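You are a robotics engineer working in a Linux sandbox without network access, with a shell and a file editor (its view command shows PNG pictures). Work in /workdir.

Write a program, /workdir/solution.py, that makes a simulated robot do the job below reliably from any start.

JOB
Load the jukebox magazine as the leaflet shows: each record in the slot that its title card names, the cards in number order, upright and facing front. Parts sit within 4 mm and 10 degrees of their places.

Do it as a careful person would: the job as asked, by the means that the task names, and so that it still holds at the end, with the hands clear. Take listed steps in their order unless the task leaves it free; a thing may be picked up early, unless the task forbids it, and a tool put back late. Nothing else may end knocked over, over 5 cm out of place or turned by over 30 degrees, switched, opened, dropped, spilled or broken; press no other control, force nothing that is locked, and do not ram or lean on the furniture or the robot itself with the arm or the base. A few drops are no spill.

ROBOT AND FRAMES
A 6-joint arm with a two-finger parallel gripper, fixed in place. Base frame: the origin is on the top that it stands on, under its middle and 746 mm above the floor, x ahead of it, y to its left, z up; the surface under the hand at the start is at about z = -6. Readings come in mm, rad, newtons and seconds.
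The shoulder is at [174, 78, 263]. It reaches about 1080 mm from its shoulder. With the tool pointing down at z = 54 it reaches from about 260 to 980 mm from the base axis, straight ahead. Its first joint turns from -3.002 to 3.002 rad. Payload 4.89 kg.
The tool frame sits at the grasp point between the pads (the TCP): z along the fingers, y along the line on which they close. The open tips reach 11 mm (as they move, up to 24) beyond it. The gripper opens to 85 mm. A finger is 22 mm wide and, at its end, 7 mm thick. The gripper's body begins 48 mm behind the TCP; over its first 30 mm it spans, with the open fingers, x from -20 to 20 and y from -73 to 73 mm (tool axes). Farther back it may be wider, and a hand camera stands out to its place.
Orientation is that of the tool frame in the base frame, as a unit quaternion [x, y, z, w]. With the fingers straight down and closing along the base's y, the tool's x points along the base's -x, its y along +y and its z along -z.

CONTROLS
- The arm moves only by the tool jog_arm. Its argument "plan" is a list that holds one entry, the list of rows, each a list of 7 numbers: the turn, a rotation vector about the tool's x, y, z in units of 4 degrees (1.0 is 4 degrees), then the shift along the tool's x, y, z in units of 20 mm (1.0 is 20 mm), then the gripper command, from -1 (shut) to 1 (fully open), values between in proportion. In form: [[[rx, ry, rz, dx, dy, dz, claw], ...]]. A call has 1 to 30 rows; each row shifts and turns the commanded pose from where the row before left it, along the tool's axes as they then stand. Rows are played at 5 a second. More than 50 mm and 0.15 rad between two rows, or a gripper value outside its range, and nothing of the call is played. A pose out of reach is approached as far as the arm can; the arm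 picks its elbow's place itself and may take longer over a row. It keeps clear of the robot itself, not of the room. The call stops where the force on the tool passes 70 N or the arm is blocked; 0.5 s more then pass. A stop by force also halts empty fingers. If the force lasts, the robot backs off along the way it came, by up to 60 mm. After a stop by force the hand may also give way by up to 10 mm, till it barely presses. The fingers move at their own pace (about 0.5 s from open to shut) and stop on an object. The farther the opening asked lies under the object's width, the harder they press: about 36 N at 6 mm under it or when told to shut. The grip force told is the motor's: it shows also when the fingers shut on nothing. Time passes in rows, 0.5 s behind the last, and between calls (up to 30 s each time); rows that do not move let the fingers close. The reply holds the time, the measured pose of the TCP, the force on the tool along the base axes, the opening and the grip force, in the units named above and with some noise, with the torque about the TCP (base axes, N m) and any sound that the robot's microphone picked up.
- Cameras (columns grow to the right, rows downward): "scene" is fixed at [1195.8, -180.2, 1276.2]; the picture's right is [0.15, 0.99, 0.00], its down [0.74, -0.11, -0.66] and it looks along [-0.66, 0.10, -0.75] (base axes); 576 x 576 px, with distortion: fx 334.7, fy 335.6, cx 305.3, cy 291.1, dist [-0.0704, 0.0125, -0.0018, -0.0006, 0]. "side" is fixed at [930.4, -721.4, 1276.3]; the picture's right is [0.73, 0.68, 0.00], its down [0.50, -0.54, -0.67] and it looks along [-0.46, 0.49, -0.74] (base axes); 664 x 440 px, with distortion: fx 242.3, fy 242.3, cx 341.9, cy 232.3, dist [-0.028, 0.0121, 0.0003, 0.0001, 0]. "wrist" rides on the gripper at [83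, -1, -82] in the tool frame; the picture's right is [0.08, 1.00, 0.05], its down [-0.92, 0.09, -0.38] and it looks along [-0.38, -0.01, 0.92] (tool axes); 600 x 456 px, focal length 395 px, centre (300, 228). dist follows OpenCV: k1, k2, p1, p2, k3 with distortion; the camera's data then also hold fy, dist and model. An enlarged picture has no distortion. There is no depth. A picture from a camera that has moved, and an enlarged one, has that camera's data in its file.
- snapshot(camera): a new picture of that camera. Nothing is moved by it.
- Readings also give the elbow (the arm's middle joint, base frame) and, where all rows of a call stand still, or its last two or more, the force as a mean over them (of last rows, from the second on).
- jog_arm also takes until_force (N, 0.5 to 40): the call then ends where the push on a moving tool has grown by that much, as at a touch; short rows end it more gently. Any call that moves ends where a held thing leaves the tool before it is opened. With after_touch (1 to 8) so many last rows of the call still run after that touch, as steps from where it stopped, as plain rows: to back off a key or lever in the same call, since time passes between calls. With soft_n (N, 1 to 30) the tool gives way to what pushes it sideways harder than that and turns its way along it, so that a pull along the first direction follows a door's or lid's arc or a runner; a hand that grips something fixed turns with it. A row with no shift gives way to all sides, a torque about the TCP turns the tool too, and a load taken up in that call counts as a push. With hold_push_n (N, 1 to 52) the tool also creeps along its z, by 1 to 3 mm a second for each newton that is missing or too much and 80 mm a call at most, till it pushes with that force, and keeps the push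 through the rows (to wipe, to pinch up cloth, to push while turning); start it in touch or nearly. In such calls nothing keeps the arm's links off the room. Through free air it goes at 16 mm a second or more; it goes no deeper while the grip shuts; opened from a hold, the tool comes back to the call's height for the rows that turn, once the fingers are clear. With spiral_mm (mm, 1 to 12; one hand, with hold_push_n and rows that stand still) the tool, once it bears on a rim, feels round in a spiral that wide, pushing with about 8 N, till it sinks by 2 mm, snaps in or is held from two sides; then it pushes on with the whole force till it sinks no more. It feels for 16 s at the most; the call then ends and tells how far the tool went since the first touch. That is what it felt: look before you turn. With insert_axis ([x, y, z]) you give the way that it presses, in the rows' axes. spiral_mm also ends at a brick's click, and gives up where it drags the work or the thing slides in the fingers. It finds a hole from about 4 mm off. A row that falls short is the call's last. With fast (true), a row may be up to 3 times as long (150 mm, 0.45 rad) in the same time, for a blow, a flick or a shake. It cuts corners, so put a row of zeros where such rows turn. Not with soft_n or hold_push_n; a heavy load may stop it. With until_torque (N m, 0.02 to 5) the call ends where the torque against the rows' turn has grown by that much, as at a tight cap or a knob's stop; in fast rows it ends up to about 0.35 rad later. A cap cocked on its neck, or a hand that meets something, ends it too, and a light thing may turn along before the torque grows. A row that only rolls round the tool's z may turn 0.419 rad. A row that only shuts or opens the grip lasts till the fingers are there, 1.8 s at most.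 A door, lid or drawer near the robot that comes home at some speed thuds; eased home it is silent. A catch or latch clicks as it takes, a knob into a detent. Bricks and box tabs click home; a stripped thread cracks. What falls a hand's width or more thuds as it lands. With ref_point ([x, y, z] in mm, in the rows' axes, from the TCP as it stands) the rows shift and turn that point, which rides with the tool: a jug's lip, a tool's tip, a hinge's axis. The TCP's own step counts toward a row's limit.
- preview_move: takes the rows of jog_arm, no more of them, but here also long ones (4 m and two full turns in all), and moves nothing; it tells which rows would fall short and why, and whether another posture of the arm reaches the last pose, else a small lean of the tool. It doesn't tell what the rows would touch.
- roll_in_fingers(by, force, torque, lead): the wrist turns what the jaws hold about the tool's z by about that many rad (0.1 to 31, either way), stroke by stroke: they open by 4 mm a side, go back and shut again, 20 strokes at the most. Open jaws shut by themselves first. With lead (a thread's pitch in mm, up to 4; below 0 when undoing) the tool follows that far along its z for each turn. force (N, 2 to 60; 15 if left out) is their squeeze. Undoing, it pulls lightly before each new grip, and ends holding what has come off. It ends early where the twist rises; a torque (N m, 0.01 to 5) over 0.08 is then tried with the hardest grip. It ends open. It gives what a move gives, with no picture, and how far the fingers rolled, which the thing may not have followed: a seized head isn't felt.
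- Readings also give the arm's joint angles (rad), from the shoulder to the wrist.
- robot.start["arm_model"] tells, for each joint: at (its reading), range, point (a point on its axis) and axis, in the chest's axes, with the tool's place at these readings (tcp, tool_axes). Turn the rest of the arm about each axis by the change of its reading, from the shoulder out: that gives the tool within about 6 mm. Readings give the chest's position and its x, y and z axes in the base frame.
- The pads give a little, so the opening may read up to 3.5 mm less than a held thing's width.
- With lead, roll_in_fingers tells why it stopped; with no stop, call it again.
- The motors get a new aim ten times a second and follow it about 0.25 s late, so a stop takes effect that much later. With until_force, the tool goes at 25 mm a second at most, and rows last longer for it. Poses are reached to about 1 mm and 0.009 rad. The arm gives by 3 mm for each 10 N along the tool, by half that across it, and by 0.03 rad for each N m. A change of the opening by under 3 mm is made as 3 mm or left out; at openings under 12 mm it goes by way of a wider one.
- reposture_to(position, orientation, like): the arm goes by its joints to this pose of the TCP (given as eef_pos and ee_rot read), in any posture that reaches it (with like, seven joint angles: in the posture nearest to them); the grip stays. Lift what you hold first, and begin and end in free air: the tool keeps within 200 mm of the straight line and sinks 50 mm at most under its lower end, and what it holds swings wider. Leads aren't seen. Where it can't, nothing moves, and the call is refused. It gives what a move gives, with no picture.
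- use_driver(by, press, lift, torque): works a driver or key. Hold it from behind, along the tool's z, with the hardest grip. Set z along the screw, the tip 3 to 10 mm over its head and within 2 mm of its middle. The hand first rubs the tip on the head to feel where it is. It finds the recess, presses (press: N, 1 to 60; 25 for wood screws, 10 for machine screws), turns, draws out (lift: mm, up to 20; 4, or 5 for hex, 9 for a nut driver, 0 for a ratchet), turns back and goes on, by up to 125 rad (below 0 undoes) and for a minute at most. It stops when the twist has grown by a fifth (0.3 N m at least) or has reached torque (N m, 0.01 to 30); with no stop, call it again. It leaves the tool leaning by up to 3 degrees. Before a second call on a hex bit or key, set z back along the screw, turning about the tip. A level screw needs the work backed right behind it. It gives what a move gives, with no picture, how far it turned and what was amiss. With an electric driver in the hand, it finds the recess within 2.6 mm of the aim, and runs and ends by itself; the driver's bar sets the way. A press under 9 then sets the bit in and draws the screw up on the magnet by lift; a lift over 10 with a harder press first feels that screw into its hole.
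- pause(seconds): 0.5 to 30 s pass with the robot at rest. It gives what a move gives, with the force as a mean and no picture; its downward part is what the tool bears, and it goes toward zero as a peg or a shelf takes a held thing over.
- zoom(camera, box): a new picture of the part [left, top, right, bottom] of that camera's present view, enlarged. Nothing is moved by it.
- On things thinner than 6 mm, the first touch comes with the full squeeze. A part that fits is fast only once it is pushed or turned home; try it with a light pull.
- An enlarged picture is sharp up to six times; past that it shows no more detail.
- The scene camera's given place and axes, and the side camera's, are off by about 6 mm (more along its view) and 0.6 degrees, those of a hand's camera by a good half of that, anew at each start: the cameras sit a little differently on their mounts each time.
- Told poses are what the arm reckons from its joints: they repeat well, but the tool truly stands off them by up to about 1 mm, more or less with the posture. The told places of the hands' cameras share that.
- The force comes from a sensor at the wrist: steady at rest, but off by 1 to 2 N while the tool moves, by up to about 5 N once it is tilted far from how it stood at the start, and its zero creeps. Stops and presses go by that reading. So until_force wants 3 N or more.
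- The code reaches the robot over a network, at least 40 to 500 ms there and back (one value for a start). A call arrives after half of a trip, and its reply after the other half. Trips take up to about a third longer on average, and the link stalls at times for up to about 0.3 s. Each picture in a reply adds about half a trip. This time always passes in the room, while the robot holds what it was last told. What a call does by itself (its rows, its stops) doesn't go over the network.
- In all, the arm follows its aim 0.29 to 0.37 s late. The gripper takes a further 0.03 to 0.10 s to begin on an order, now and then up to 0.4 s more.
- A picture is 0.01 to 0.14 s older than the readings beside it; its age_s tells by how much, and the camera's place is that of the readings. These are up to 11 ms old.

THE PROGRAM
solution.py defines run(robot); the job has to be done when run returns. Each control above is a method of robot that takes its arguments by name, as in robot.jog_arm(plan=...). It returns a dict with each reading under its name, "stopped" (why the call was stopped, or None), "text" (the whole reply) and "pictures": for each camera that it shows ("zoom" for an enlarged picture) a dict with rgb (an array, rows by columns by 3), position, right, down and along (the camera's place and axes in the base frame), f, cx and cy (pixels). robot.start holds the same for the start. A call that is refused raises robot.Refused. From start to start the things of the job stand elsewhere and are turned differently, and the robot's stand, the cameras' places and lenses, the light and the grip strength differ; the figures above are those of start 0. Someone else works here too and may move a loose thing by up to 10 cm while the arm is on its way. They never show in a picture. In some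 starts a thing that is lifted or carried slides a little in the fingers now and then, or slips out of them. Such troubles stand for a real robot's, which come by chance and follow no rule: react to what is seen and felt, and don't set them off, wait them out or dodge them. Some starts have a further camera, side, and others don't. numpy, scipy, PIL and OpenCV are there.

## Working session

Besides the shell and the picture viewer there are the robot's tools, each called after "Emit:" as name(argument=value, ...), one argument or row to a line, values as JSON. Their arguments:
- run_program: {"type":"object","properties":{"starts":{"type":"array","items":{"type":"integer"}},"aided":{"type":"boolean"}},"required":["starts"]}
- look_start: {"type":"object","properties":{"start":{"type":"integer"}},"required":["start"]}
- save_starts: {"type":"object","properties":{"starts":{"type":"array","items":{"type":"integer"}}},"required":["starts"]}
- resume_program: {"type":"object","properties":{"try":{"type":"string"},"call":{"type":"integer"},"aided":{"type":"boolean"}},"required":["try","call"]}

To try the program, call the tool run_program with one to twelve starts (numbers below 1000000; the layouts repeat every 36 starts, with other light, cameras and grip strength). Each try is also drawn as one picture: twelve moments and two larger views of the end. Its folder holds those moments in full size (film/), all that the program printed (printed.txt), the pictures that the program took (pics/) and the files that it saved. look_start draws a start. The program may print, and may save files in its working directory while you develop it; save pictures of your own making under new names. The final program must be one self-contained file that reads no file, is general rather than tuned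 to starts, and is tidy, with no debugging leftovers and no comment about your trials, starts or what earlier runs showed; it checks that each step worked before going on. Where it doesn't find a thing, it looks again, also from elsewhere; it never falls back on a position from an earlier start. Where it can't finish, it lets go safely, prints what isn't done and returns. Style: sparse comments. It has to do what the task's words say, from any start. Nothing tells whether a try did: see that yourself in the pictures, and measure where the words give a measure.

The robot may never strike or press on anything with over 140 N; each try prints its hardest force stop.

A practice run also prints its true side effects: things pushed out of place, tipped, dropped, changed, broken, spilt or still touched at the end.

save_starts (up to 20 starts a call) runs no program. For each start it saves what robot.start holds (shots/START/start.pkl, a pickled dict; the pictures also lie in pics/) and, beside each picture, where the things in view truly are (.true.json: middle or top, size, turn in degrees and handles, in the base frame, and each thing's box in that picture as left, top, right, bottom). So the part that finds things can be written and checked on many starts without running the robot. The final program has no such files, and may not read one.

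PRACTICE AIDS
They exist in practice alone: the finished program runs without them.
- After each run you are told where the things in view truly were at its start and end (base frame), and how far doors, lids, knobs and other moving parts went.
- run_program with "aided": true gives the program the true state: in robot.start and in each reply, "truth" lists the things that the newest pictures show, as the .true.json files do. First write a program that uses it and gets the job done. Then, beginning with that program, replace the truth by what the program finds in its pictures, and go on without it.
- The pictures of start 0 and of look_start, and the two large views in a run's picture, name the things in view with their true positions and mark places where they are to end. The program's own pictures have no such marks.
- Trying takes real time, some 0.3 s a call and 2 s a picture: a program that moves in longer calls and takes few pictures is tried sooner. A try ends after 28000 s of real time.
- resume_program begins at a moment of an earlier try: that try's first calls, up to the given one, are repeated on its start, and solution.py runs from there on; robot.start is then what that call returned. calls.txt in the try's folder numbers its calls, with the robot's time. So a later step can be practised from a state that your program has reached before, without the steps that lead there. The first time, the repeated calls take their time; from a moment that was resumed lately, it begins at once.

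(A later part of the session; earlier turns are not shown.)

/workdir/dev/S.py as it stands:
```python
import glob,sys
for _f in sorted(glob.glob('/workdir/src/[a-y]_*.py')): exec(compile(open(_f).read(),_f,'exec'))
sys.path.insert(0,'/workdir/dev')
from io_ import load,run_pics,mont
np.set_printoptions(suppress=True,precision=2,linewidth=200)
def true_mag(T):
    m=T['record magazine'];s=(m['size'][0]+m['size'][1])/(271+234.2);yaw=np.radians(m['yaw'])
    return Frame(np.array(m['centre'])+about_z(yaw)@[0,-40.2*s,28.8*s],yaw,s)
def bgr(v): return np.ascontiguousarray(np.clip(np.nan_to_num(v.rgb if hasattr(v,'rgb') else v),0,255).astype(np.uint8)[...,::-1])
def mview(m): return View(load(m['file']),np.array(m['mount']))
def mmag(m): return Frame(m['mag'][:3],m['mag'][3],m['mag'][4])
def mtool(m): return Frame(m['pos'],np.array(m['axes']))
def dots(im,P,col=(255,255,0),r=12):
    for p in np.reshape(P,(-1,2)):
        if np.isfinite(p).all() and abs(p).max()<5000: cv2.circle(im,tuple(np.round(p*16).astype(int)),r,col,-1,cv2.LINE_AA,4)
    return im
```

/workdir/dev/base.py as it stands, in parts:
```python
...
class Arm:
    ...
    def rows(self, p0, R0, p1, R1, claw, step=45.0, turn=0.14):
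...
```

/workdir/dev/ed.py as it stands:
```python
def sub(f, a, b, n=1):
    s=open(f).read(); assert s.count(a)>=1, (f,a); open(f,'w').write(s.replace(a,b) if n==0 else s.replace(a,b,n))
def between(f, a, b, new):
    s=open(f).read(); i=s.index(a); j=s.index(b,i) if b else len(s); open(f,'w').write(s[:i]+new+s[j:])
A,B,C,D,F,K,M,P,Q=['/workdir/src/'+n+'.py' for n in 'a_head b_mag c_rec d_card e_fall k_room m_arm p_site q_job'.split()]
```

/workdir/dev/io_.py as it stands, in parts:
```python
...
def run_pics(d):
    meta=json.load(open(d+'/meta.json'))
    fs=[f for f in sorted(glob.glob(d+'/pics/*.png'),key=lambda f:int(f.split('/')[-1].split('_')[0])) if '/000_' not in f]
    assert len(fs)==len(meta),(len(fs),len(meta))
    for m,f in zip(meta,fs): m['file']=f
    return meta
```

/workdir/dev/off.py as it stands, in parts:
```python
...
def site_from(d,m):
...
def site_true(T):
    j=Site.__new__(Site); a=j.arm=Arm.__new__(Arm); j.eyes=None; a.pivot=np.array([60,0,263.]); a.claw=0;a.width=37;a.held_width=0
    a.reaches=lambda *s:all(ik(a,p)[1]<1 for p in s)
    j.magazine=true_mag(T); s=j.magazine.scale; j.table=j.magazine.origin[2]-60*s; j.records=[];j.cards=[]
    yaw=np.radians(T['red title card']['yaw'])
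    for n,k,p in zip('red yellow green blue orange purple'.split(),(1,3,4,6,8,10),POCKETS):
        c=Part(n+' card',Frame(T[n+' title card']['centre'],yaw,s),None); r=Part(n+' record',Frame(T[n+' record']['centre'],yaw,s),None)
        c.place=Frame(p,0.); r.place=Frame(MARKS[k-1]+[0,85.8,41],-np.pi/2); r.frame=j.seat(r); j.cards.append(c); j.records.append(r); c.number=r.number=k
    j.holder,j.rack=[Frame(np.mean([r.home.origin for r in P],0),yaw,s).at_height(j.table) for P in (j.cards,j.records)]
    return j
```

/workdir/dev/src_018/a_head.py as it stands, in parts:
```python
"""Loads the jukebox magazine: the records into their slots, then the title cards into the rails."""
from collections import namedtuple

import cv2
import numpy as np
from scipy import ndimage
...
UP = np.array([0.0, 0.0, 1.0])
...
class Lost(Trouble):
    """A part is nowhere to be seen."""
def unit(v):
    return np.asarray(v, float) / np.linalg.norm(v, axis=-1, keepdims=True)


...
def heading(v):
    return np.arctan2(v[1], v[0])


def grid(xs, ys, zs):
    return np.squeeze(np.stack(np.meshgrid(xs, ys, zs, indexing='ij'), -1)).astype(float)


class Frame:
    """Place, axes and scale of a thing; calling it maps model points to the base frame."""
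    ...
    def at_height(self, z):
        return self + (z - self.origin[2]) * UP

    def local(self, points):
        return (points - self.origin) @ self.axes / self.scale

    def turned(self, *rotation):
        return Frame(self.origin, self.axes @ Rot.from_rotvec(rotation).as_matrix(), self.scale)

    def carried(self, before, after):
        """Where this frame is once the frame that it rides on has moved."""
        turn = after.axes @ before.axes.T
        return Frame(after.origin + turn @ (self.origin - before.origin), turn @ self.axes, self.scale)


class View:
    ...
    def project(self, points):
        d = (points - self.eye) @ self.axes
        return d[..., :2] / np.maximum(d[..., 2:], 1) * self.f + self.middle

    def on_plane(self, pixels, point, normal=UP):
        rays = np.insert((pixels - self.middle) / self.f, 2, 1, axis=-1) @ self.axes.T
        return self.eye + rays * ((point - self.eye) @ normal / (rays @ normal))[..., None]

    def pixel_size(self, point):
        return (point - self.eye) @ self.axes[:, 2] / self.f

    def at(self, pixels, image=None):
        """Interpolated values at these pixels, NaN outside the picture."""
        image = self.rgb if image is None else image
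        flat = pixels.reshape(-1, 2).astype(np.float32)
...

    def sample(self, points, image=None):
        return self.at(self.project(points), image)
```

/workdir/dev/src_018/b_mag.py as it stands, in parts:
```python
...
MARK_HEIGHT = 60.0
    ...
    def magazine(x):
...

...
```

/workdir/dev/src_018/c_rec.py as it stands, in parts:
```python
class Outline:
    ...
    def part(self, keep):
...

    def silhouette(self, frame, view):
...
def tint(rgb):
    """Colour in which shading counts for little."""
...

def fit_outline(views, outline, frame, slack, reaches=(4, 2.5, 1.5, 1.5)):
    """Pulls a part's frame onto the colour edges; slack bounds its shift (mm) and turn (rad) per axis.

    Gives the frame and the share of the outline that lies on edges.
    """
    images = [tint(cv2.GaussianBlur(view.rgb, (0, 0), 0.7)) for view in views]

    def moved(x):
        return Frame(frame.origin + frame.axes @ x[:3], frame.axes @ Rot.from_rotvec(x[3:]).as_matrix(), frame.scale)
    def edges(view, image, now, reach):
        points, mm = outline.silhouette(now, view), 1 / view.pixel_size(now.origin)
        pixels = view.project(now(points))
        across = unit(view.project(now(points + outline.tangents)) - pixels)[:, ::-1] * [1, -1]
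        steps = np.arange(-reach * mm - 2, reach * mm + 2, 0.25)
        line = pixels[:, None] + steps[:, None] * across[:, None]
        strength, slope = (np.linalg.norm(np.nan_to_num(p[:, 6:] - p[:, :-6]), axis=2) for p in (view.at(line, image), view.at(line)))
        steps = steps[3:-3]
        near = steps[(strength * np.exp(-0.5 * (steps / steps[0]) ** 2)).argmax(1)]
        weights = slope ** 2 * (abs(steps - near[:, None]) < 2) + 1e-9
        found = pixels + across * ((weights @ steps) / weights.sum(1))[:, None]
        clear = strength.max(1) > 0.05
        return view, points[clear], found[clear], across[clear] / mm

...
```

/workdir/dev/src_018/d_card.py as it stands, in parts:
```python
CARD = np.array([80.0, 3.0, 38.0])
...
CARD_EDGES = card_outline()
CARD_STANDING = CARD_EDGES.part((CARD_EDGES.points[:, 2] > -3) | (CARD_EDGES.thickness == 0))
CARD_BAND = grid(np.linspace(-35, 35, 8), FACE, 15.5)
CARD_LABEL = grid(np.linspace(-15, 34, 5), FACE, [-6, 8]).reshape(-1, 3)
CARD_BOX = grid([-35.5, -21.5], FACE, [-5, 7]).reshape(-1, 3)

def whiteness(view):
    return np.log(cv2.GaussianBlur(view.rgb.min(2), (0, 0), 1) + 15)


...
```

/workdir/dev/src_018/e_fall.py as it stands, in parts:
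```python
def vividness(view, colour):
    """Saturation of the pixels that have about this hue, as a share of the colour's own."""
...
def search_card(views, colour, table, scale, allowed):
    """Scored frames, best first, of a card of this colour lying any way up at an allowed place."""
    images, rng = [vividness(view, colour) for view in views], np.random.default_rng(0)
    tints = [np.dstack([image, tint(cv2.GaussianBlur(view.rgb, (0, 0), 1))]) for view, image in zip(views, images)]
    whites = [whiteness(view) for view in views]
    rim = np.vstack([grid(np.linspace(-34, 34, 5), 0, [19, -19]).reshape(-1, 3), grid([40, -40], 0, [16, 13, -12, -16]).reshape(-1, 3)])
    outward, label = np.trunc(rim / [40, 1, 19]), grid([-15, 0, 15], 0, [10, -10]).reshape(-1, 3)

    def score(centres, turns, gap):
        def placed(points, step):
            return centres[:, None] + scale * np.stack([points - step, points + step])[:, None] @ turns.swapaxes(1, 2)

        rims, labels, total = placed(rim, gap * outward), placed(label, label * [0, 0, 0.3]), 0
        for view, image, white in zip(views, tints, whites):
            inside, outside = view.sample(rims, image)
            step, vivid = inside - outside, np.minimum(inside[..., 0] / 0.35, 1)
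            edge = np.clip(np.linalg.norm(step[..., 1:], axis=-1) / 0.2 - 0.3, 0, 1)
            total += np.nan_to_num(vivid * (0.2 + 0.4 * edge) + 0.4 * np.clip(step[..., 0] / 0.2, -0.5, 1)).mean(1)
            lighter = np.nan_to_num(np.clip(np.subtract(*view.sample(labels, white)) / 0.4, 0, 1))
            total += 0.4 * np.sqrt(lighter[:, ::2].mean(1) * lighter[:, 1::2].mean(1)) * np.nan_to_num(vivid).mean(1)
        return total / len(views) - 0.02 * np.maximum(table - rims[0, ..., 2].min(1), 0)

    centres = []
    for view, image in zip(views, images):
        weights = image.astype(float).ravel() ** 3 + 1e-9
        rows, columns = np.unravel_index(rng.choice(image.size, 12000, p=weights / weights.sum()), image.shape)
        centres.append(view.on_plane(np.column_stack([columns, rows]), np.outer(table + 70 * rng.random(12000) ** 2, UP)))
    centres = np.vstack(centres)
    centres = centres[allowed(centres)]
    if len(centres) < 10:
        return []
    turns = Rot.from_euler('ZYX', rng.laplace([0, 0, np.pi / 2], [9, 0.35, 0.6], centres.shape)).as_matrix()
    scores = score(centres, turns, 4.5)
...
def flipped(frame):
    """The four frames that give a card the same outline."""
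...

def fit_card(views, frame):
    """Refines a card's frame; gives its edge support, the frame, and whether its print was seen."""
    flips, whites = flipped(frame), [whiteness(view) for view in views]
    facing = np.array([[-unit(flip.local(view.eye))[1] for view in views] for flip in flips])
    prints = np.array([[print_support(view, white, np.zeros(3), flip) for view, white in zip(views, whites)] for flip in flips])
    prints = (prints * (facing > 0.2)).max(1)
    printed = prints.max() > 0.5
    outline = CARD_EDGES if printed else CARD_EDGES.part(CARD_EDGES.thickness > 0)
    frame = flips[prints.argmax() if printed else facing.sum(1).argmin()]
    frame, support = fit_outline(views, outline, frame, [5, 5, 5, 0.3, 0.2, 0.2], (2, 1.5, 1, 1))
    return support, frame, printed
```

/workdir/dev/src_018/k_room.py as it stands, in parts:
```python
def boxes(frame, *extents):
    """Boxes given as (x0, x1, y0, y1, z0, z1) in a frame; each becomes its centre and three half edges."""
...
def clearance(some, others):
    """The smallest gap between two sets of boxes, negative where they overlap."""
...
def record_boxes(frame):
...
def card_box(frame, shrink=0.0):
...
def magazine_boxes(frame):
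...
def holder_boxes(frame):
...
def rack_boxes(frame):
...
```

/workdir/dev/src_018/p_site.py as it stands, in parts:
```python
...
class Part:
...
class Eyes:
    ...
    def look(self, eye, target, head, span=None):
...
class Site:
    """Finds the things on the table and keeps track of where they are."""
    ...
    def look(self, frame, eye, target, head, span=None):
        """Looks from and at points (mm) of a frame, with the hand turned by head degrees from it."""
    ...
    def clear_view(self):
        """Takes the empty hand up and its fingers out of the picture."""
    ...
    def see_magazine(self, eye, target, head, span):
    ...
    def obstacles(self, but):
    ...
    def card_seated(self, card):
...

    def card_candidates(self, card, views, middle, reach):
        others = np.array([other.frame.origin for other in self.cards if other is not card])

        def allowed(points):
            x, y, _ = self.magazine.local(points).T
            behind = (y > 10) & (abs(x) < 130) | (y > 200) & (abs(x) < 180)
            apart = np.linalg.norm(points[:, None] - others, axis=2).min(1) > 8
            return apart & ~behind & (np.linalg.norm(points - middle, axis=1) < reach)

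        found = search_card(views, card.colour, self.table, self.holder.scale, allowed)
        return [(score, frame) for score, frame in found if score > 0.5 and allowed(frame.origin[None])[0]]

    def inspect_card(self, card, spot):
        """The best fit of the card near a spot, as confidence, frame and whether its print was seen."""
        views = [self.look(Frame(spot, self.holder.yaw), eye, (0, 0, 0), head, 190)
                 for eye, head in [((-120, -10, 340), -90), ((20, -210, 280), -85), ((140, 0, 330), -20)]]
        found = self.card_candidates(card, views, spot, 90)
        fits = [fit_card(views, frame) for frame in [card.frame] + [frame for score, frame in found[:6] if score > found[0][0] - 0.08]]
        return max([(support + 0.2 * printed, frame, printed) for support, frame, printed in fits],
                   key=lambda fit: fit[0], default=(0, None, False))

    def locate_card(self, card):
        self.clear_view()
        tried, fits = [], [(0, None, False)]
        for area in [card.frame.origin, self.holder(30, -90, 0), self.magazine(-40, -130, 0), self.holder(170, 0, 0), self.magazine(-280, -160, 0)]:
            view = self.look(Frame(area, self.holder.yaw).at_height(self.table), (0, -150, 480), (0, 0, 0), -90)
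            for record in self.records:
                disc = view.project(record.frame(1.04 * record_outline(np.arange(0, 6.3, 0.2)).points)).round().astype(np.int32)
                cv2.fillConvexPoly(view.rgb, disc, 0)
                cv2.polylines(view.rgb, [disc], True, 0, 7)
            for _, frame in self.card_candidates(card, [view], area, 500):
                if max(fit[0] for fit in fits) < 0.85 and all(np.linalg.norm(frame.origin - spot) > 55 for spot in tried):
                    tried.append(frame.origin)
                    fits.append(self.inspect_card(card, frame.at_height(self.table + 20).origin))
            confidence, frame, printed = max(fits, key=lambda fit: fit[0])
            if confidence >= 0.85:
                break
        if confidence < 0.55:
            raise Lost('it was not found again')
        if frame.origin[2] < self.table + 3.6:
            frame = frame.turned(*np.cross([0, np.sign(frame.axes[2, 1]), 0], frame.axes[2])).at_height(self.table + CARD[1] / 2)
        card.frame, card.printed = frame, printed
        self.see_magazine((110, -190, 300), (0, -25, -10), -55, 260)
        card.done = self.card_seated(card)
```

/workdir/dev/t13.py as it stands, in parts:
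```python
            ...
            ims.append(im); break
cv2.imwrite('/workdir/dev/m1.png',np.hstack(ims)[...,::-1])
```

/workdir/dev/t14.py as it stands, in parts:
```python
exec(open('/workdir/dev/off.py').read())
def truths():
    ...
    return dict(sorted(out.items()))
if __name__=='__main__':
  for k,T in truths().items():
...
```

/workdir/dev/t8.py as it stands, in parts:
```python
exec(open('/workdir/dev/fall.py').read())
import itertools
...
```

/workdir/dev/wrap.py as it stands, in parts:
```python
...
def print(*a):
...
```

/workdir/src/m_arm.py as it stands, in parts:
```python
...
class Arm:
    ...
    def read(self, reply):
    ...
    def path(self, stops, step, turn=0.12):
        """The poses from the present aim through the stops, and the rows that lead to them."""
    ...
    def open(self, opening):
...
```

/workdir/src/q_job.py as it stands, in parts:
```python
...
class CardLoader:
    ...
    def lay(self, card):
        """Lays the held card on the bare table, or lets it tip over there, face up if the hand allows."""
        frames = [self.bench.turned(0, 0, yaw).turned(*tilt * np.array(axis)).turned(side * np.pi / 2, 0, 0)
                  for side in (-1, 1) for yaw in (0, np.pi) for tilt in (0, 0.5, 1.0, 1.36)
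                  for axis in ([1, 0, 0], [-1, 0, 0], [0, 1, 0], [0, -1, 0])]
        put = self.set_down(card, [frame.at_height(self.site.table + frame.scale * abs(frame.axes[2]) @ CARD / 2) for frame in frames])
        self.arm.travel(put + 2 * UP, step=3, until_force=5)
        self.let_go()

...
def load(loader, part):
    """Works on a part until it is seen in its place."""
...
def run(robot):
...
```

```bash
cd /workdir && python3 - <<'E'
exec(open('/workdir/dev/ed.py').read())
between(P,"        table, leaflet = (-900","                         + [record_boxes","""        leaflet = Frame(self.magazine(0, 200, -MARK_HEIGHT), self.magazine.axes).turned(-0.55, 0, 0)
        return np.vstack([boxes(self.holder, (-900, 900, -900, 900, -900, 0)), boxes(leaflet, (-330, 150, 0, 200, 0, 330)),
                          magazine_boxes(self.magazine), holder_boxes(self.holder), rack_boxes(self.rack)]
""")
E
cat > dev/bench.py <<'E'
# inspect triples with truth
exec(open('/workdir/dev/off.py').read())
def cases():
    out=[]
    for d in sorted(glob.glob('/workdir/runs/01[6-9]_*')+glob.glob('/workdir/runs/0[2-9]*')):
        try: ms=run_pics(d)
        except Exception: continue
        seen=[]; i=0
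        while i<len(ms)-2:
            if not all(m['tag'].endswith('inspect_card') for m in ms[i:i+3]): i+=1; continue
            m=ms[i+2]; j=site_from(d,m); c=next(c for c in j.cards if c.name==m['part']); t=m['truth'].get(c.name.replace('card','title card'))
            v=load(ms[i+1]['file']); V=mview(ms[i+1]); spot=V.on_plane(np.array([300,228.]),(j.table+20)*UP)
            key=t and np.r_[spot,t['centre'],t['yaw']/3]
            if t and all(abs(key-k).max()>14 for k in seen):
                seen.append(key); out.append(dict(id=d.split('/')[-1].replace('_start','s')[1:]+c.name[:3]+str(i),site=j,card=c,ms=ms[i:i+3],spot=spot,truth=t))
            i+=3
    G={}; exec(open('/workdir/dev/fall.py').read(),G)
    for c in G['cases']():
        j=Site.__new__(Site); F=lambda f:Frame(f.origin,f.axes,f.scale)
        j.magazine,j.holder,j.table=F(c['M']),F(c['H']),c['table']; j.rack=j.holder+np.array([3000,0,0]); j.records=[]
        p=Part('card',F(c['home']),c['colour']); j.cards=[p]+[Part('x',j.rack,None)]
        T=c['ms'][-1]['truth']
        for n,t in T.items():
            if 'card' in n and t!=c['truth'] and t['tilt']<10: j.cards.append(Part(n,Frame(t['centre'],np.radians(t['yaw']),j.holder.scale),None))
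        spot=mview(c['ms'][1]).on_plane(np.array([300,228.]),(j.table+20)*UP)
        out.append(dict(id=c['id'],site=j,card=p,ms=c['ms'],spot=spot,truth=c['truth']))
    return out
def one(i):
    c=C[i]; j=c['site']; vs=iter([mview(m) for m in c['ms']]); j.look=lambda *a:next(vs); t=c['truth']; t0=time.time()
    conf,f,pr=j.inspect_card(c['card'],c['spot']); far=np.linalg.norm(np.array(t['centre'])-c['spot'])
    return dict(id=c['id'],conf=conf,pr=pr,far=far,err=np.linalg.norm(f.origin-t['centre']) if f else 999,dt=abs(np.degrees(np.arccos(f.axes[2,2]))-t['tilt']) if f else 99,f=f and (f.origin,f.axes),time=time.time()-t0)
if __name__=='__main__':
    import multiprocessing as mp
    C=cases(); C=[c for c in C if len(sys.argv)<2 or c['id'] in sys.argv[1:]]
    R=mp.Pool(2).map(one,range(len(C)))
    if len(sys.argv)<2: pickle.dump(R,open('/workdir/dev/bench.pkl','wb'))
    good=[r for r in R if r['err']<3.2]; print(len(R),'cases, %.1fs each; good'%np.mean([r['time'] for r in R]),len(good),' '.join('%s:%.2f'%(r['id'],r['conf']) for r in sorted(good,key=lambda r:r['conf'])[:14]))
    print('near but wrong',' '.join('%s:%.2f/%.0fmm'%(r['id'],r['conf'],r['err']) for r in R if r['err']>=3.2 and r['far']<90))
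    ab=[r for r in R if r['err']>=3.2 and r['far']>=90]; print('absent',len(ab),' '.join('%s:%.2f'%(r['id'],r['conf']) for r in sorted(ab,key=lambda r:-r['conf'])[:10]))
    print('tilt wrong',' '.join('%s:%.0f'%(r['id'],r['dt']) for r in good if r['pr'] and r['dt']>8)); print('blank',' '.join(r['id'] for r in good if not r['pr']))
E
export OMP_NUM_THREADS=1 OPENBLAS_NUM_THREADS=1; time python3 dev/bench.py
```

```text
282 cases, 2.2s each; good 131 44purple:0.07 44orange:0.61 17s0gre89:0.65 44blue:0.70 17s0gre96:0.79 58green:0.82 18s3gre583:0.84 17s12yel34:0.84 18s1red174:0.85 18s12pur83:0.85 18s12blu49:0.85 b18blue:0.86 44green:0.86 16s9yel166:0.87
near but wrong 17s6gre138:0.59/33mm 17s6blu157:0.65/24mm 18s3gre100:0.91/5mm 18s3red392:0.47/122mm 18s3red418:0.26/33mm 18s3red560:0.47/121mm 3red:0.67/27mm 32green:0.73/46mm 44red:0.66/31mm 58red:0.66/36mm
absent 141 18s0yel163:0.77 18s3ora197:0.73 18s3ora599:0.72 18s3red446:0.71 18s3red398:0.70 18s3ora820:0.70 18s3red294:0.68 18s3ora670:0.68 18s3ora748:0.68 18s3ora141:0.68
tilt wrong 
blank 16s12red12 16s12yel100 16s12yel107 16s12yel125 16s12yel150 16s9red12 16s9red17 16s9red68 16s9red75 16s9red81 16s9yel88 16s9yel112 16s9yel124 16s9yel142 16s9yel166 16s9gre185 16s9gre191 17s0gre89 17s0gre96 17s1ora72 17s1ora79 17s1pur101 17s12yel34 17s12yel45 17s12yel59 17s5yel60 17s5blu98 17s5blu112 17s6blu68 17s6blu75 18s1yel35 18s1yel42 18s1yel55 18s1yel62 18s1yel76 18s1blu95 18s1blu109 18s3gre93 18s3pur232 18s3pur967 18s3pur974 11yellow 11green 11blue 13blue 13purple 3green 3purple 32yellow 32blue 44yellow 44purple 58yellow 58orange b1orange b11purple b18blue b4green
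real	5m33.400s
user	10m12.334s
sys	0m17.147s
```

```bash
cd /workdir && python3 - <<'E'
exec(open('/workdir/dev/ed.py').read())
sub(A,'''    def sample(self, points, image=None):''','''    def sees(self, points, obstacles):
        """Which of the points are in the picture and not behind one of these boxes."""
        inverse = obstacles[:, 1:] / (obstacles[:, 1:] ** 2).sum(2, keepdims=True)
        start = np.einsum('bij,nbj->nbi', inverse, points[:, None] - obstacles[:, 0])
        way = np.einsum('bij,nj->nbi', inverse, unit(self.eye - points)) + 1e-12
        enter, leave = np.sort([(-1 - start) / way, (1 - start) / way], 0)
        return (enter.max(2, initial=2) > leave.min(2)).all(1) & np.isfinite(self.sample(points)[:, 0])

    def sample(self, points, image=None):''')
sub(C,'reaches=(4, 2.5, 1.5, 1.5)):','reaches=(4, 2.5, 1.5, 1.5), obstacles=np.zeros((0, 4, 3))):')
sub(C,'clear = strength.max(1) > 0.05','clear = (strength.max(1) > 0.05) & view.sees(now(points), obstacles)')
between(F,'def fit_card',None,'''def rim_support(views, frame, colour, obstacles):
    """Share of the card's visible rim that has its colour inside and another outside; all sides count."""
    good, seen = 0, 0
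    for view in views:
        points = CARD_RIM.silhouette(frame, view)
        pixels = view.project(frame(points))
        across = unit(view.project(frame(points + CARD_RIM.tangents)) - pixels)[:, ::-1] * [1, -1]
        across *= np.sign((across * (pixels - view.project(frame.origin))).sum(1, keepdims=True)) * 1.2 / view.pixel_size(frame.origin)
        step = np.linalg.norm(tint(view.at(pixels - across)) - tint(view.at(pixels + across)), axis=1)
        visible = view.sees(frame(points), obstacles)
        vivid = view.at(pixels - across, vividness(view, colour))
        good += visible * np.nan_to_num(np.clip(step / 0.15 - 0.7, 0, 1) * np.minimum(vivid / 0.2, 1))
        seen += visible
    good, seen = np.array([good, seen]) @ (CARD_RIM.normals @ np.vstack([np.eye(3)[::2], -np.eye(3)[::2]]).T > 0.5)
    return 0.6 * good.sum() / max(seen.sum(), 24 * len(views)) + 0.4 * ((good + 2) / (seen + 2)).min() * min(1, good.sum() / 40)


def print_seen(views, frame, obstacles):
    """How well the label stands out from the visible part of the band and the number box."""
    contrasts = [0]
    for view in views:
        label, band, box = (view.sample(frame(points), whiteness(view))[view.sees(frame(points), obstacles)]
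                            for points in (CARD_LABEL, np.vstack([CARD_BAND, CARD_BAND * [1, 1, -1]]), CARD_BOX))
        if unit(frame.local(view.eye))[1] < -0.15 and len(label) > 3 and len(band) > 3:
            contrasts.append(np.median(label) - max(np.percentile(some, 70) for some in (band, box) if len(some)))
    return max(contrasts)


def fit_card(views, frame, colour, obstacles):
    """Refines a card's frame; gives its confidence, the frame, and whether its print was seen."""
    slack = [5, 5, 5, 0.3, 0.2, 0.2]
    flips = flipped(fit_outline(views, CARD_RIM, frame, slack, (3, 2, 1.5, 1), obstacles)[0])
    prints = [print_seen(views, flip, obstacles) for flip in flips]
    printed = max(prints) > 0.25
    if printed:
        frame = fit_outline(views, CARD_EDGES, flips[np.argmax(prints)], slack, (1.5, 1), obstacles)[0]
    else:
        frame = max(flips, key=lambda flip: sum(unit(flip.local(view.eye))[1] ** 3 for view in views))
    return rim_support(views, frame, colour, obstacles) + 0.15 * printed, frame, printed
''')
sub(D,'CARD_STANDING =','CARD_RIM = CARD_EDGES.part(CARD_EDGES.thickness > 0)\nCARD_STANDING =')
between(P,"        fits = [fit_card(views, frame) for","    def locate_card","""        guesses = [card.frame, card.home] + [frame for score, frame in found[:6] if score > found[0][0] - 0.08]
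        return max((fit_card(views, frame, card.colour, self.obstacles(card)) for frame in guesses), key=lambda fit: fit[0])

""")
sub('/workdir/dev/bench.py',"def one(i):\n","""_cc=Site.card_candidates
def cached(j,card,views,spot,reach):
    f='/tmp/cc_%s.pkl'%j.id
    if not os.path.exists(f): pickle.dump([(s,x.origin,x.axes,x.scale) for s,x in _cc(j,card,views,spot,reach)],open(f,'wb'))
    return [(s,Frame(o,a,k)) for s,o,a,k in pickle.load(open(f,'rb'))]
import os
Site.card_candidates=cached
def one(i):
    C[i]['site'].id=C[i]['id']
""")
sub('/workdir/dev/bench.py',"    C=cases();","    C=cases(); C=[c for i,c in enumerate(C) if i%3==0 or np.linalg.norm(c['truth']['centre']-c['spot'])<90 or c['id'] in '18s0yel163 18s3ora197 18s3ora599 18s3red446 18s3red398'];")
E
cp dev/bench.pkl dev/bench_old.pkl; export OMP_NUM_THREADS=1 OPENBLAS_NUM_THREADS=1; time python3 dev/bench.py
```

```text
Still running in the background as job /tmp/bash_jobs.1000/43fcb7088c42 (pid 5738).
```

```bash
cat /tmp/bash_jobs.1000/43fcb7088c42/stdout; tail -5 /tmp/bash_jobs.1000/43fcb7088c42/stderr
```

```text
192 cases, 6.5s each; good 129 44purple:0.00 17s6blu75:0.61 17s1ora79:0.64 58purple:0.69 16s9yel166:0.75 b18blue:0.75 44green:0.76 b11blue:0.82 13orange:0.83 11blue:0.84 18s3gre576:0.85 18s3gre100:0.88 17s5blu98:0.91 16s9gre180:0.91
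near but wrong 17s6gre138:0.00/32mm 17s6blu157:0.15/19mm 18s12blu49:0.82/4mm 18s12pur83:0.96/6mm 18s3red392:0.35/133mm 18s3red418:0.11/99mm 18s3red560:0.38/121mm 3red:0.40/23mm 32green:0.86/4mm 58green:0.68/4mm
absent 53 18s3ora842:0.93 18s3ora151:0.88 18s3ora727:0.78 18s3ora649:0.77 18s3ora606:0.58 18s3ora141:0.55 18s0yel45:0.54 18s3red68:0.54 18s3red398:0.53 18s3ora630:0.51
tilt wrong 32orange:9
blank 16s12red12 16s12yel100 16s12yel107 16s12yel125 16s12yel150 16s9red12 16s9red17 16s9red68 16s9red75 16s9red81 16s9yel88 16s9yel112 16s9yel124 16s9yel142 16s9yel166 16s9gre185 16s9gre191 17s0gre89 17s0gre96 17s1ora72 17s1ora79 17s1pur101 17s12yel34 17s12yel45 17s12yel59 17s5yel60 17s5blu98 17s5blu112 17s6blu68 17s6blu75 18s1yel35 18s1yel42 18s1yel62 18s1yel76 18s1blu95 18s1blu109 18s3gre93 18s3gre100 18s3pur232 18s3pur967 18s3pur974 11yellow 11green 11blue 13blue 13purple 3green 3purple 32yellow 32blue 44red 44yellow 44purple 58red 58yellow 58orange b11purple b4green

real	10m39.263s
user	20m27.677s
sys	0m15.862s
```

```bash
cd /workdir && cat > dev/bv.py <<'E'
exec(open('/workdir/dev/bench.py').read().split("if __name__")[0])
C={c['id']:c for c in cases()}; R={r['id']:r for r in pickle.load(open('/workdir/dev/bench.pkl','rb'))}; rows=[]
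for n in sys.argv[1:]:
    c,r=C[n],R[n]; f=Frame(*r['f'],c['site'].holder.scale); row=[]
    for m in c['ms']:
        v=mview(m); im=bgr(v); P=f(CARD_RIM.silhouette(f,v)); vis=v.sees(P,c['site'].obstacles(c['card']))
        dots(im,v.project(P[vis]),(255,255,0),18); dots(im,v.project(P[~vis]),(0,0,0),18)
        u=np.clip(v.project(f.origin if r['far']>90 else np.array(c['truth']['centre'])).astype(int),150,[450,306]); row.append(cv2.resize(im[u[1]-150:u[1]+150,u[0]-150:u[0]+150],(200,200),interpolation=cv2.INTER_AREA))
    row=np.hstack(row); cv2.putText(row,n,(3,14),0,0.5,(0,255,0),1); rows.append(row)
if len(rows)%2: rows.append(rows[0]*0)
cv2.imwrite('/workdir/dev/m1.png',np.vstack([np.hstack(rows[i:i+2]) for i in range(0,len(rows),2)]))
E
python3 dev/bv.py 18s3ora842 18s3ora727 18s12pur83 17s6gre138 17s6blu157 18s3red418 3red 17s1ora79
```

```text
(no output)
```

View /workdir/dev/m1.png

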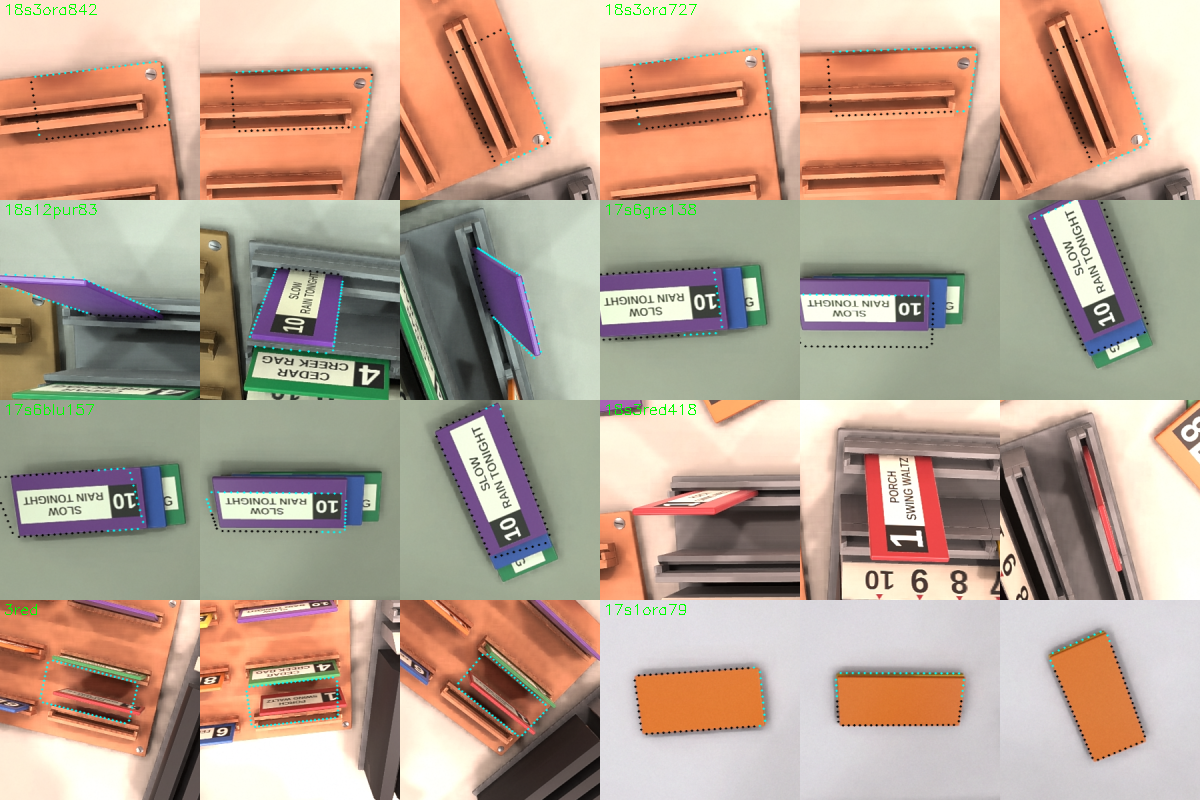

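```bash
cd /workdir && python3 - <<'E'
exec(open('/workdir/dev/ed.py').read())
sub(A,'from collections import namedtuple\n','from collections import namedtuple\nfrom copy import deepcopy\nfrom functools import lru_cache\n')
sub(A,'''    def sees(self''','''    def without(self, obstacles):
        """A copy with these boxes blacked out."""
        view, corners = deepcopy(self), grid([-1, 1], [-1, 1], [-1, 1]).reshape(-1, 3)
        for box in obstacles:
            hull = cv2.convexHull(self.project(box[0] + corners @ box[1:]).round().astype(np.int32))
            cv2.fillConvexPoly(view.rgb, hull, 0)
            cv2.polylines(view.rgb, [hull], True, 0, 7)
        return view

    def sees(self''')
sub(D,'def whiteness','@lru_cache(8)\ndef whiteness')
sub(F,'''def rim_support(views, frame, colour, obstacles):''','''def rim_support(views, images, frame, obstacles):''')
sub(F,'''    for view in views:
        points = CARD_RIM''','''    for view, image in zip(views, images):
        points = CARD_RIM''')
sub(F,"view.at(pixels - across, vividness(view, colour))","view.at(pixels - across, image)")
sub(F,'def fit_card(views, frame, colour, obstacles):','def fit_card(views, images, frame, obstacles):')
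sub(F,'''    return rim_support(views, frame, colour, obstacles) + 0.15 * printed, frame, printed
''','''    sunk = not views[0].sees(frame.origin[None] + 3 * UP, obstacles).all() and clearance(card_box(frame, 15), obstacles) < -3
    return rim_support(views, images, frame, obstacles) + 0.15 * printed - 0.5 * sunk, frame, printed
''')
sub(F,"    sunk = not views[0].sees(frame.origin[None] + 3 * UP, obstacles).all() and clearance(card_box(frame, 15), obstacles) < -3","    sunk = clearance(card_box(frame, 15), obstacles) < -3")
sub(F,'''def rim_support''','''def leaning(frame, angle):
    foot = Frame(frame.origin - half_height(frame) * UP, heading(frame.axes[:, 1]))
    return frame.carried(foot, foot.turned(0, angle, 0))


def rim_support''')
sub(F,'''def leaning''','''def half_height(frame):
    return frame.scale * abs(frame.axes[2]) @ CARD / 2


def leaning''')
sub(F,"    whites = [whiteness(view) for view in views]\n    rim =","    rim =")
sub(F,"for view, image, white in zip(views, tints, whites):","for view, image in zip(views, tints):")
sub(F,"view.sample(labels, white)","view.sample(labels, whiteness(view))")
sub(Q,"self.site.table + frame.scale * abs(frame.axes[2]) @ CARD / 2","self.site.table + half_height(frame)")
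between(P,"    def card_candidates",None,'''    def card_candidates(self, card, views, middle, reach):
        others = np.array([other.frame.origin for other in self.cards if other is not card])

        def allowed(points):
            x, y, _ = self.magazine.local(points).T
            apart = np.linalg.norm(points[:, None] - others, axis=2).min(1) > 8
            return apart & ((y < 170) | (x > 150)) & (np.linalg.norm(points - middle, axis=1) < reach)

        found = search_card(views, card.colour, self.table, self.holder.scale, allowed)
        found = [(score, frame) for score, frame in found if score > 0.5 and allowed(frame.origin[None])[0]]
        return [frame for score, frame in found[:5] if score > found[0][0] - 0.08]

    def off_wood(self, view):
        """The picture without the things whose colour may be mistaken for a card's."""
        return view.without(np.vstack([holder_boxes(self.holder), rack_boxes(self.rack), *(record_boxes(record.frame) for record in self.records)]))

    def inspect_card(self, card, spot):
        """The best fit of the card near a spot, as confidence, frame and whether its print was seen."""
        views = [self.look(Frame(spot, self.holder.yaw), eye, (0, 0, 0), head, 190)
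                 for eye, head in [((-120, -10, 340), -90), ((20, -210, 280), -85), ((140, 0, 330), -20)]]
        images, obstacles = [vividness(view, card.colour) for view in views], self.obstacles(card)
        guesses = [card.home] + [leaning(card.frame, angle) for angle in np.linspace(-0.3, 0.3, 7)]
        for some in (views, [self.off_wood(view) for view in views]):
            guesses += self.card_candidates(card, some, spot, 90)
        return max((fit_card(views, images, frame, obstacles) for frame in guesses), key=lambda fit: fit[0])

    def likely_spots(self, card):
        yield card.frame.origin
        for area in [card.frame.origin, self.holder(30, -150, 0), self.magazine(-40, -130, 0), self.holder(170, 0, 0), self.magazine(-280, -160, 0)]:
            view = self.look(Frame(area, self.holder.yaw).at_height(self.table), (0, -150, 480), (0, 0, 0), -90)
            yield from (frame.origin for frame in self.card_candidates(card, [self.off_wood(view)], area, 400))
            yield from (self.holder(x, y, 0) for y in (-35, 35) for x in (-52, 52))

    def locate_card(self, card):
        self.clear_view()
        tried, fits = [], []
        for spot in self.likely_spots(card):
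            if all(np.linalg.norm((spot - other)[:2]) > 35 for other in tried):
                tried.append(np.r_[spot[:2], self.table + 20])
                fits.append(self.inspect_card(card, tried[-1]))
                if fits[-1][0] > max(0.6, 0.95 - 0.04 * len(tried)):
                    break
        confidence, frame, printed = max(fits, key=lambda fit: fit[0])
        if confidence < 0.6:
            raise Lost('it was not found again')
        if frame.origin[2] < self.table + 3.6:
            frame = frame.turned(*np.cross([0, np.sign(frame.axes[2, 1]), 0], frame.axes[2])).at_height(self.table + CARD[1] / 2)
        card.frame, card.printed = frame, printed
        self.see_magazine((110, -190, 300), (0, -25, -10), -55, 260)
        card.done = self.card_seated(card)
''')
sub('/workdir/dev/bench.py',"    f='/tmp/cc_%s.pkl'%j.id","    j.n=getattr(j,'n',0)+1; f='/tmp/cc_%s%s.pkl'%(j.id,'w'*(j.n-1))")
sub('/workdir/dev/bench.py',"[(s,x.origin,x.axes,x.scale) for s,x in _cc","[(1,x.origin,x.axes,x.scale) for x in _cc")
sub('/workdir/dev/bench.py',"    return [(s,Frame(o,a,k)) for s,o,a,k in pickle.load(open(f,'rb'))]","    L=pickle.load(open(f,'rb')); return [Frame(o,a,k) for s,o,a,k in L[:5] if s>L[0][0]-0.08]")
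E
export OMP_NUM_THREADS=1 OPENBLAS_NUM_THREADS=1; cat > /tmp/p.py <<'E'
exec(open('/workdir/dev/bench.py').read().split("if __name")[0])
import cProfile,pstats
C=[c for c in cases() if c['id']=='18s12pur83']; one(0); C[0]['site'].n=0
cProfile.run('r=one(0)','/tmp/prof'); print({k:v for k,v in r.items() if k!='f'}); pstats.Stats('/tmp/prof').sort_stats('cumtime').print_stats(14)
E
python3 /tmp/p.py | grep -v "^$" | cut -c1-150 | sed 's/.usr.local.lib.python[^ ]*packages//'
```

```text
{'id': '18s12pur83', 'conf': np.float64(0.9580384537059828), 'pr': np.True_, 'far': np.float64(57.76654022211407), 'err': np.float64(5.586161421495629
Tue Jan  5 02:37:08 2027    /tmp/prof
         1273351 function calls (1270426 primitive calls) in 3.159 seconds
   Ordered by: cumulative time
   List reduced from 382 to 14 due to restriction <14>
   ncalls  tottime  percall  cumtime  percall filename:lineno(function)
        1    0.000    0.000    3.159    3.159 {built-in method builtins.exec}
        1    0.000    0.000    3.159    3.159 <string>:1(<module>)
        1    0.000    0.000    3.158    3.158 <string>:35(one)
        1    0.000    0.000    3.130    3.130 /workdir/src/p_site.py:271(inspect_card)
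   1819/1    0.001    0.000    3.003    3.003 {built-in method builtins.max}
       19    0.000    0.000    3.003    0.158 /workdir/src/p_site.py:279(<genexpr>)
       18    0.001    0.000    3.003    0.167 /workdir/src/e_fall.py:101(fit_card)
       28    0.008    0.000    2.608    0.093 /workdir/src/c_rec.py:56(fit_outline)
```

```bash
cd /workdir && export OMP_NUM_THREADS=1 OPENBLAS_NUM_THREADS=1; cat > /tmp/p.py <<'E'
exec(open('/workdir/dev/bench.py').read().split("if __name")[0])
C=[c for c in cases() if c['id'] in ('18s12pur83',)]
_f=fit_card
def fit_card(v,i,fr,o):
    r=_f(v,i,fr,o); M=c['site'].magazine; t=np.array(c['truth']['centre'])
    if r[0]>0.7: print('%.2f'%r[0],((fr.origin-t)@M.axes).round(1),'->',((r[1].origin-t)@M.axes).round(1),r[1].axes[2].round(2))
    return r
for i,c in enumerate(C):
    print(c['truth'],c['site'].magazine.local(np.array(c['truth']['centre']))); c['card'].frame=c['card'].frame+-30*UP; r=one(i)
    f=Frame(*r['f'],c['site'].holder.scale); row=[]
    for m in c['ms']:
        v=mview(m); im=bgr(v); P=f(CARD_RIM.silhouette(f,v)); dots(im,v.project(P),(255,255,0),10)
        u=np.clip(v.project(f.origin).astype(int),130,[470,326]); row.append(cv2.resize(im[u[1]-130:u[1]+130,u[0]-130:u[0]+130],(400,400)))
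    cv2.imwrite('/workdir/dev/m1.png',np.hstack(row))
E
python3 /tmp/p.py
```

```text
{'name': 'purple title card', 'centre': [482.0, -363.0, 53.0], 'size': [86.0, 3.0, 41.0], 'yaw': -177.0, 'tilt': 90, 'foot_top_z': [11.0, 95.0]} [100.76 -73.41 -11.39]
0.96 [-0.9  1.6 -0.7] -> [-1.2 -0.9  5.4] [-0.98  0.19 -0.  ]
0.96 [-1.8 -0.8  2.8] -> [-1.2 -0.9  5.4] [-0.98  0.19 -0.  ]
0.96 [-2.2 -1.   3.1] -> [-1.2 -0.9  5.4] [-0.98  0.19 -0.  ]
0.96 [-1.5 -0.9  3. ] -> [-1.2 -0.9  5.4] [-0.98  0.19 -0.  ]
0.96 [-1.4  0.3  1.2] -> [-1.2 -0.9  5.4] [-0.98  0.19 -0.  ]
0.96 [-1.4  0.3  0.9] -> [-1.2 -0.9  5.4] [-0.98  0.19 -0.  ]
0.96 [-2.2 -1.   2.9] -> [-1.2 -0.9  5.4] [-0.98  0.19 -0.  ]
0.96 [-2.2 -1.   2.9] -> [-1.2 -0.8  5.4] [-0.98  0.19 -0.  ]
0.96 [-2.2 -0.9  2.6] -> [-1.2 -0.9  5.4] [-0.98  0.19 -0.  ]
0.96 [-2.2 -0.8  2.7] -> [-1.2 -0.8  5.4] [-0.98  0.19 -0.  ]
0.96 [-1.8 -0.8  2.8] -> [-1.2 -0.9  5.4] [-0.98  0.19 -0.  ]
```

View /workdir/dev/m1.png

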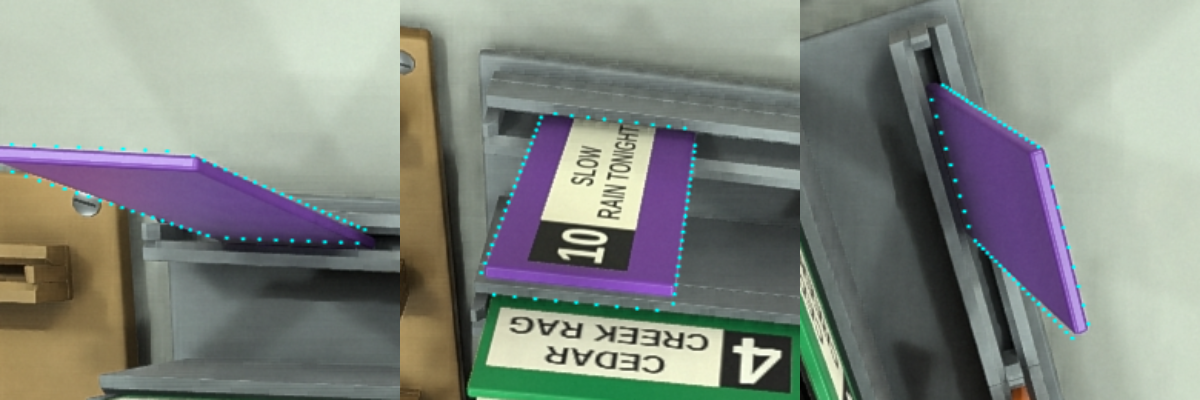

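```bash
cd /workdir && python3 - <<'E'
exec(open('/workdir/dev/ed.py').read())
sub(C,'view.sees(now(points), obstacles)','view.sees(now(points + 5 * outline.normals), obstacles)')
sub(F,'visible = view.sees(frame(points), obstacles)','visible = view.sees(frame(points + 5 * CARD_RIM.normals), obstacles)')
sub('/workdir/dev/bench.py',"            key=t and","            if ms[i-2]['tag'].endswith('<lambda>'): c.frame=c.frame+-30*UP\n            key=t and")
E
export OMP_NUM_THREADS=1 OPENBLAS_NUM_THREADS=1; time timeout 570 python3 dev/bench.py | grep -v ^blank
```

```text
192 cases, 3.4s each; good 134 44purple:0.00 11blue:0.66 44green:0.75 58green:0.76 44red:0.76 b18blue:0.77 58red:0.79 16s9yel166:0.79 b11blue:0.81 16s9red12:0.81 16s9gre180:0.83 18s3gre576:0.86 13orange:0.86 18s3gre100:0.88
near but wrong 17s6gre138:0.00/202mm 17s6blu157:0.16/22mm 18s12pur83:0.96/6mm 3red:0.56/25mm 32green:0.77/4mm
absent 53 18s3ora606:0.58 18s0yel45:0.52 18s3red57:0.51 18s3ora649:0.49 18s3ora141:0.47 18s3red398:0.46 18s3ora949:0.46 18s3red33:0.45 18s3ora208:0.44 18s3red446:0.44
tilt wrong 
real	5m47.130s
user	10m53.944s
sys	0m12.159s
```

```bash
cd /workdir && export OMP_NUM_THREADS=1 OPENBLAS_NUM_THREADS=1; cat > /tmp/p.py <<'E'
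exec(open('/workdir/dev/bench.py').read().split("if __name")[0])
C=[c for c in cases() if c['id'] in ('18s12pur83','18s12blu49','18s1yel55')]
for c in C:
    j=c['site'];M=j.magazine; t=np.array(c['truth']['centre']); vs=[mview(m) for m in c['ms']]; O=j.obstacles(c['card']); ims=[vividness(v,c['card'].colour) for v in vs]
    R={r['id']:r for r in pickle.load(open('/workdir/dev/bench.pkl','rb'))}; f=Frame(t,R[c['id']]['f'][1],M.scale); print(M.scale,c['truth']['size'])
    for ol,re_ in ((CARD_RIM,(3,2,1.5,1)),(CARD_RIM,(1.5,1)),(CARD_EDGES,(1.5,1))):
        g,s=fit_outline(vs,ol,f,[5,5,5,.3,.2,.2],re_,O); print(((g.origin-t)@M.axes).round(1),'%.2f %.2f'%(s,rim_support(vs,ims,g,O)))
    for v in vs: print(''.join('#' if x else '.' for x in v.sees(f(CARD_RIM.silhouette(f,v)+5*CARD_RIM.normals),O)))
E
python3 /tmp/p.py
```

```text
1.0019208216992612 [80.0, 3.0, 38.0]
[-0.6  0.3  0.4] 0.79 1.00
[-0.5  0.2  0.4] 0.81 1.00
[-0.5 -0.2  0.8] 0.64 0.99
###################..####################..........#########
####################.####################..........#########
####################.###################...........#########
1.0717851612787972 [86.0, 3.0, 41.0]
[-0.8 -0.1  0.6] 0.80 0.99
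[-0.8 -0.1  0.6] 0.80 1.00
[-0.8 -0.4  0.9] 0.58 1.00
###################..####################..........#########
####################.####################..........#########
####################.###################...........#########
1.0717851612787972 [86.0, 3.0, 41.0]
[-1.4  0.3  0.2] 0.71 0.99
[-1.3  0.2  0.2] 0.76 1.00
[-1.3 -0.3  0.7] 0.57 0.96
...################..####################..........########.
####################.####################..........#########
####################.###################...........#########
```

```bash
cd /workdir && export OMP_NUM_THREADS=1 OPENBLAS_NUM_THREADS=1; cat > /tmp/p.py <<'E'
exec(open('/workdir/dev/bench.py').read().split("if __name")[0])
C=[c for c in cases() if c['id'] in ('18s12pur83',)]
_f=fit_outline
def fit_outline(v,ol,fr,*a):
    r=_f(v,ol,fr,*a); M=c['site'].magazine; t=np.array(c['truth']['centre'])
    if np.linalg.norm(fr.origin-t)<8 and len(N)<10: N.append(1); print(len(ol.points),'%.2f'%r[1],((fr.origin-t)@M.axes).round(1),fr.axes[2].round(2),'->',((r[0].origin-t)@M.axes).round(1),r[0].axes[2].round(2))
    return r
N=[]
for i,c in enumerate(C): r=one(i)
E
python3 /tmp/p.py
```

```text
60 0.73 [-1.8 -0.8  2.8] [-0.98  0.22  0.02] -> [-1.3 -0.5  5.1] [-0.98  0.19 -0.  ]
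129 0.55 [-1.3 -0.5  5.1] [-0.98  0.19 -0.  ] -> [-1.2 -0.8  5.5] [-0.98  0.19 -0.  ]
60 0.73 [-2.2 -1.   3.1] [-0.98  0.21  0.  ] -> [-1.3 -0.5  5.1] [-0.98  0.19 -0.  ]
129 0.54 [-1.3 -0.5  5.1] [-0.98  0.19 -0.  ] -> [-1.2 -0.8  5.5] [-0.98  0.19 -0.  ]
60 0.73 [-1.5 -0.9  3. ] [-0.98  0.22  0.01] -> [-1.3 -0.5  5.1] [-0.98  0.19 -0.  ]
129 0.54 [-1.3 -0.5  5.1] [-0.98  0.19 -0.  ] -> [-1.2 -0.8  5.5] [-0.98  0.19 -0.  ]
60 0.72 [-1.4  0.3  1.2] [-0.98  0.2   0.01] -> [-1.3 -0.5  5.1] [-0.98  0.19 -0.  ]
129 0.54 [-1.3 -0.5  5.1] [-0.98  0.19 -0.  ] -> [-1.2 -0.8  5.5] [-0.98  0.19 -0.  ]
60 0.72 [-1.4  0.3  0.9] [-0.98  0.2   0.  ] -> [-1.3 -0.5  5.1] [-0.98  0.19 -0.  ]
129 0.55 [-1.3 -0.5  5.1] [-0.98  0.19 -0.  ] -> [-1.2 -0.8  5.5] [-0.98  0.19 -0.  ]
```

```bash
cd /workdir && python3 - <<'E'
exec(open('/workdir/dev/ed.py').read())
sub(F,'slack, (3, 2, 1.5, 1), obstacles','slack, (1.5, 1.5, 1, 1), obstacles')
sub(P,'np.linspace(-0.3, 0.3, 7)','np.linspace(-0.36, 0.36, 13)')
E
export OMP_NUM_THREADS=1 OPENBLAS_NUM_THREADS=1; time timeout 570 python3 dev/bench.py | grep -v ^blank
```

```text
192 cases, 2.4s each; good 134 44purple:0.00 11blue:0.66 58green:0.75 44green:0.76 b18blue:0.78 44red:0.78 58red:0.79 16s9yel166:0.79 b11blue:0.81 16s9red12:0.81 18s3red418:0.81 16s9gre180:0.84 18s3gre576:0.86 13orange:0.86
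near but wrong 17s6gre138:0.00/202mm 17s6blu157:0.16/22mm 13red:0.92/6mm 3red:0.68/23mm 32green:0.77/4mm
absent 53 18s0yel163:0.61 18s3ora649:0.52 18s3red57:0.52 18s3ora141:0.49 18s3ora842:0.47 18s3red398:0.46 18s3ora727:0.45 18s3red33:0.44 18s3red452:0.43 18s3red446:0.43
tilt wrong 
real	4m5.518s
user	7m49.740s
sys	0m3.056s
```

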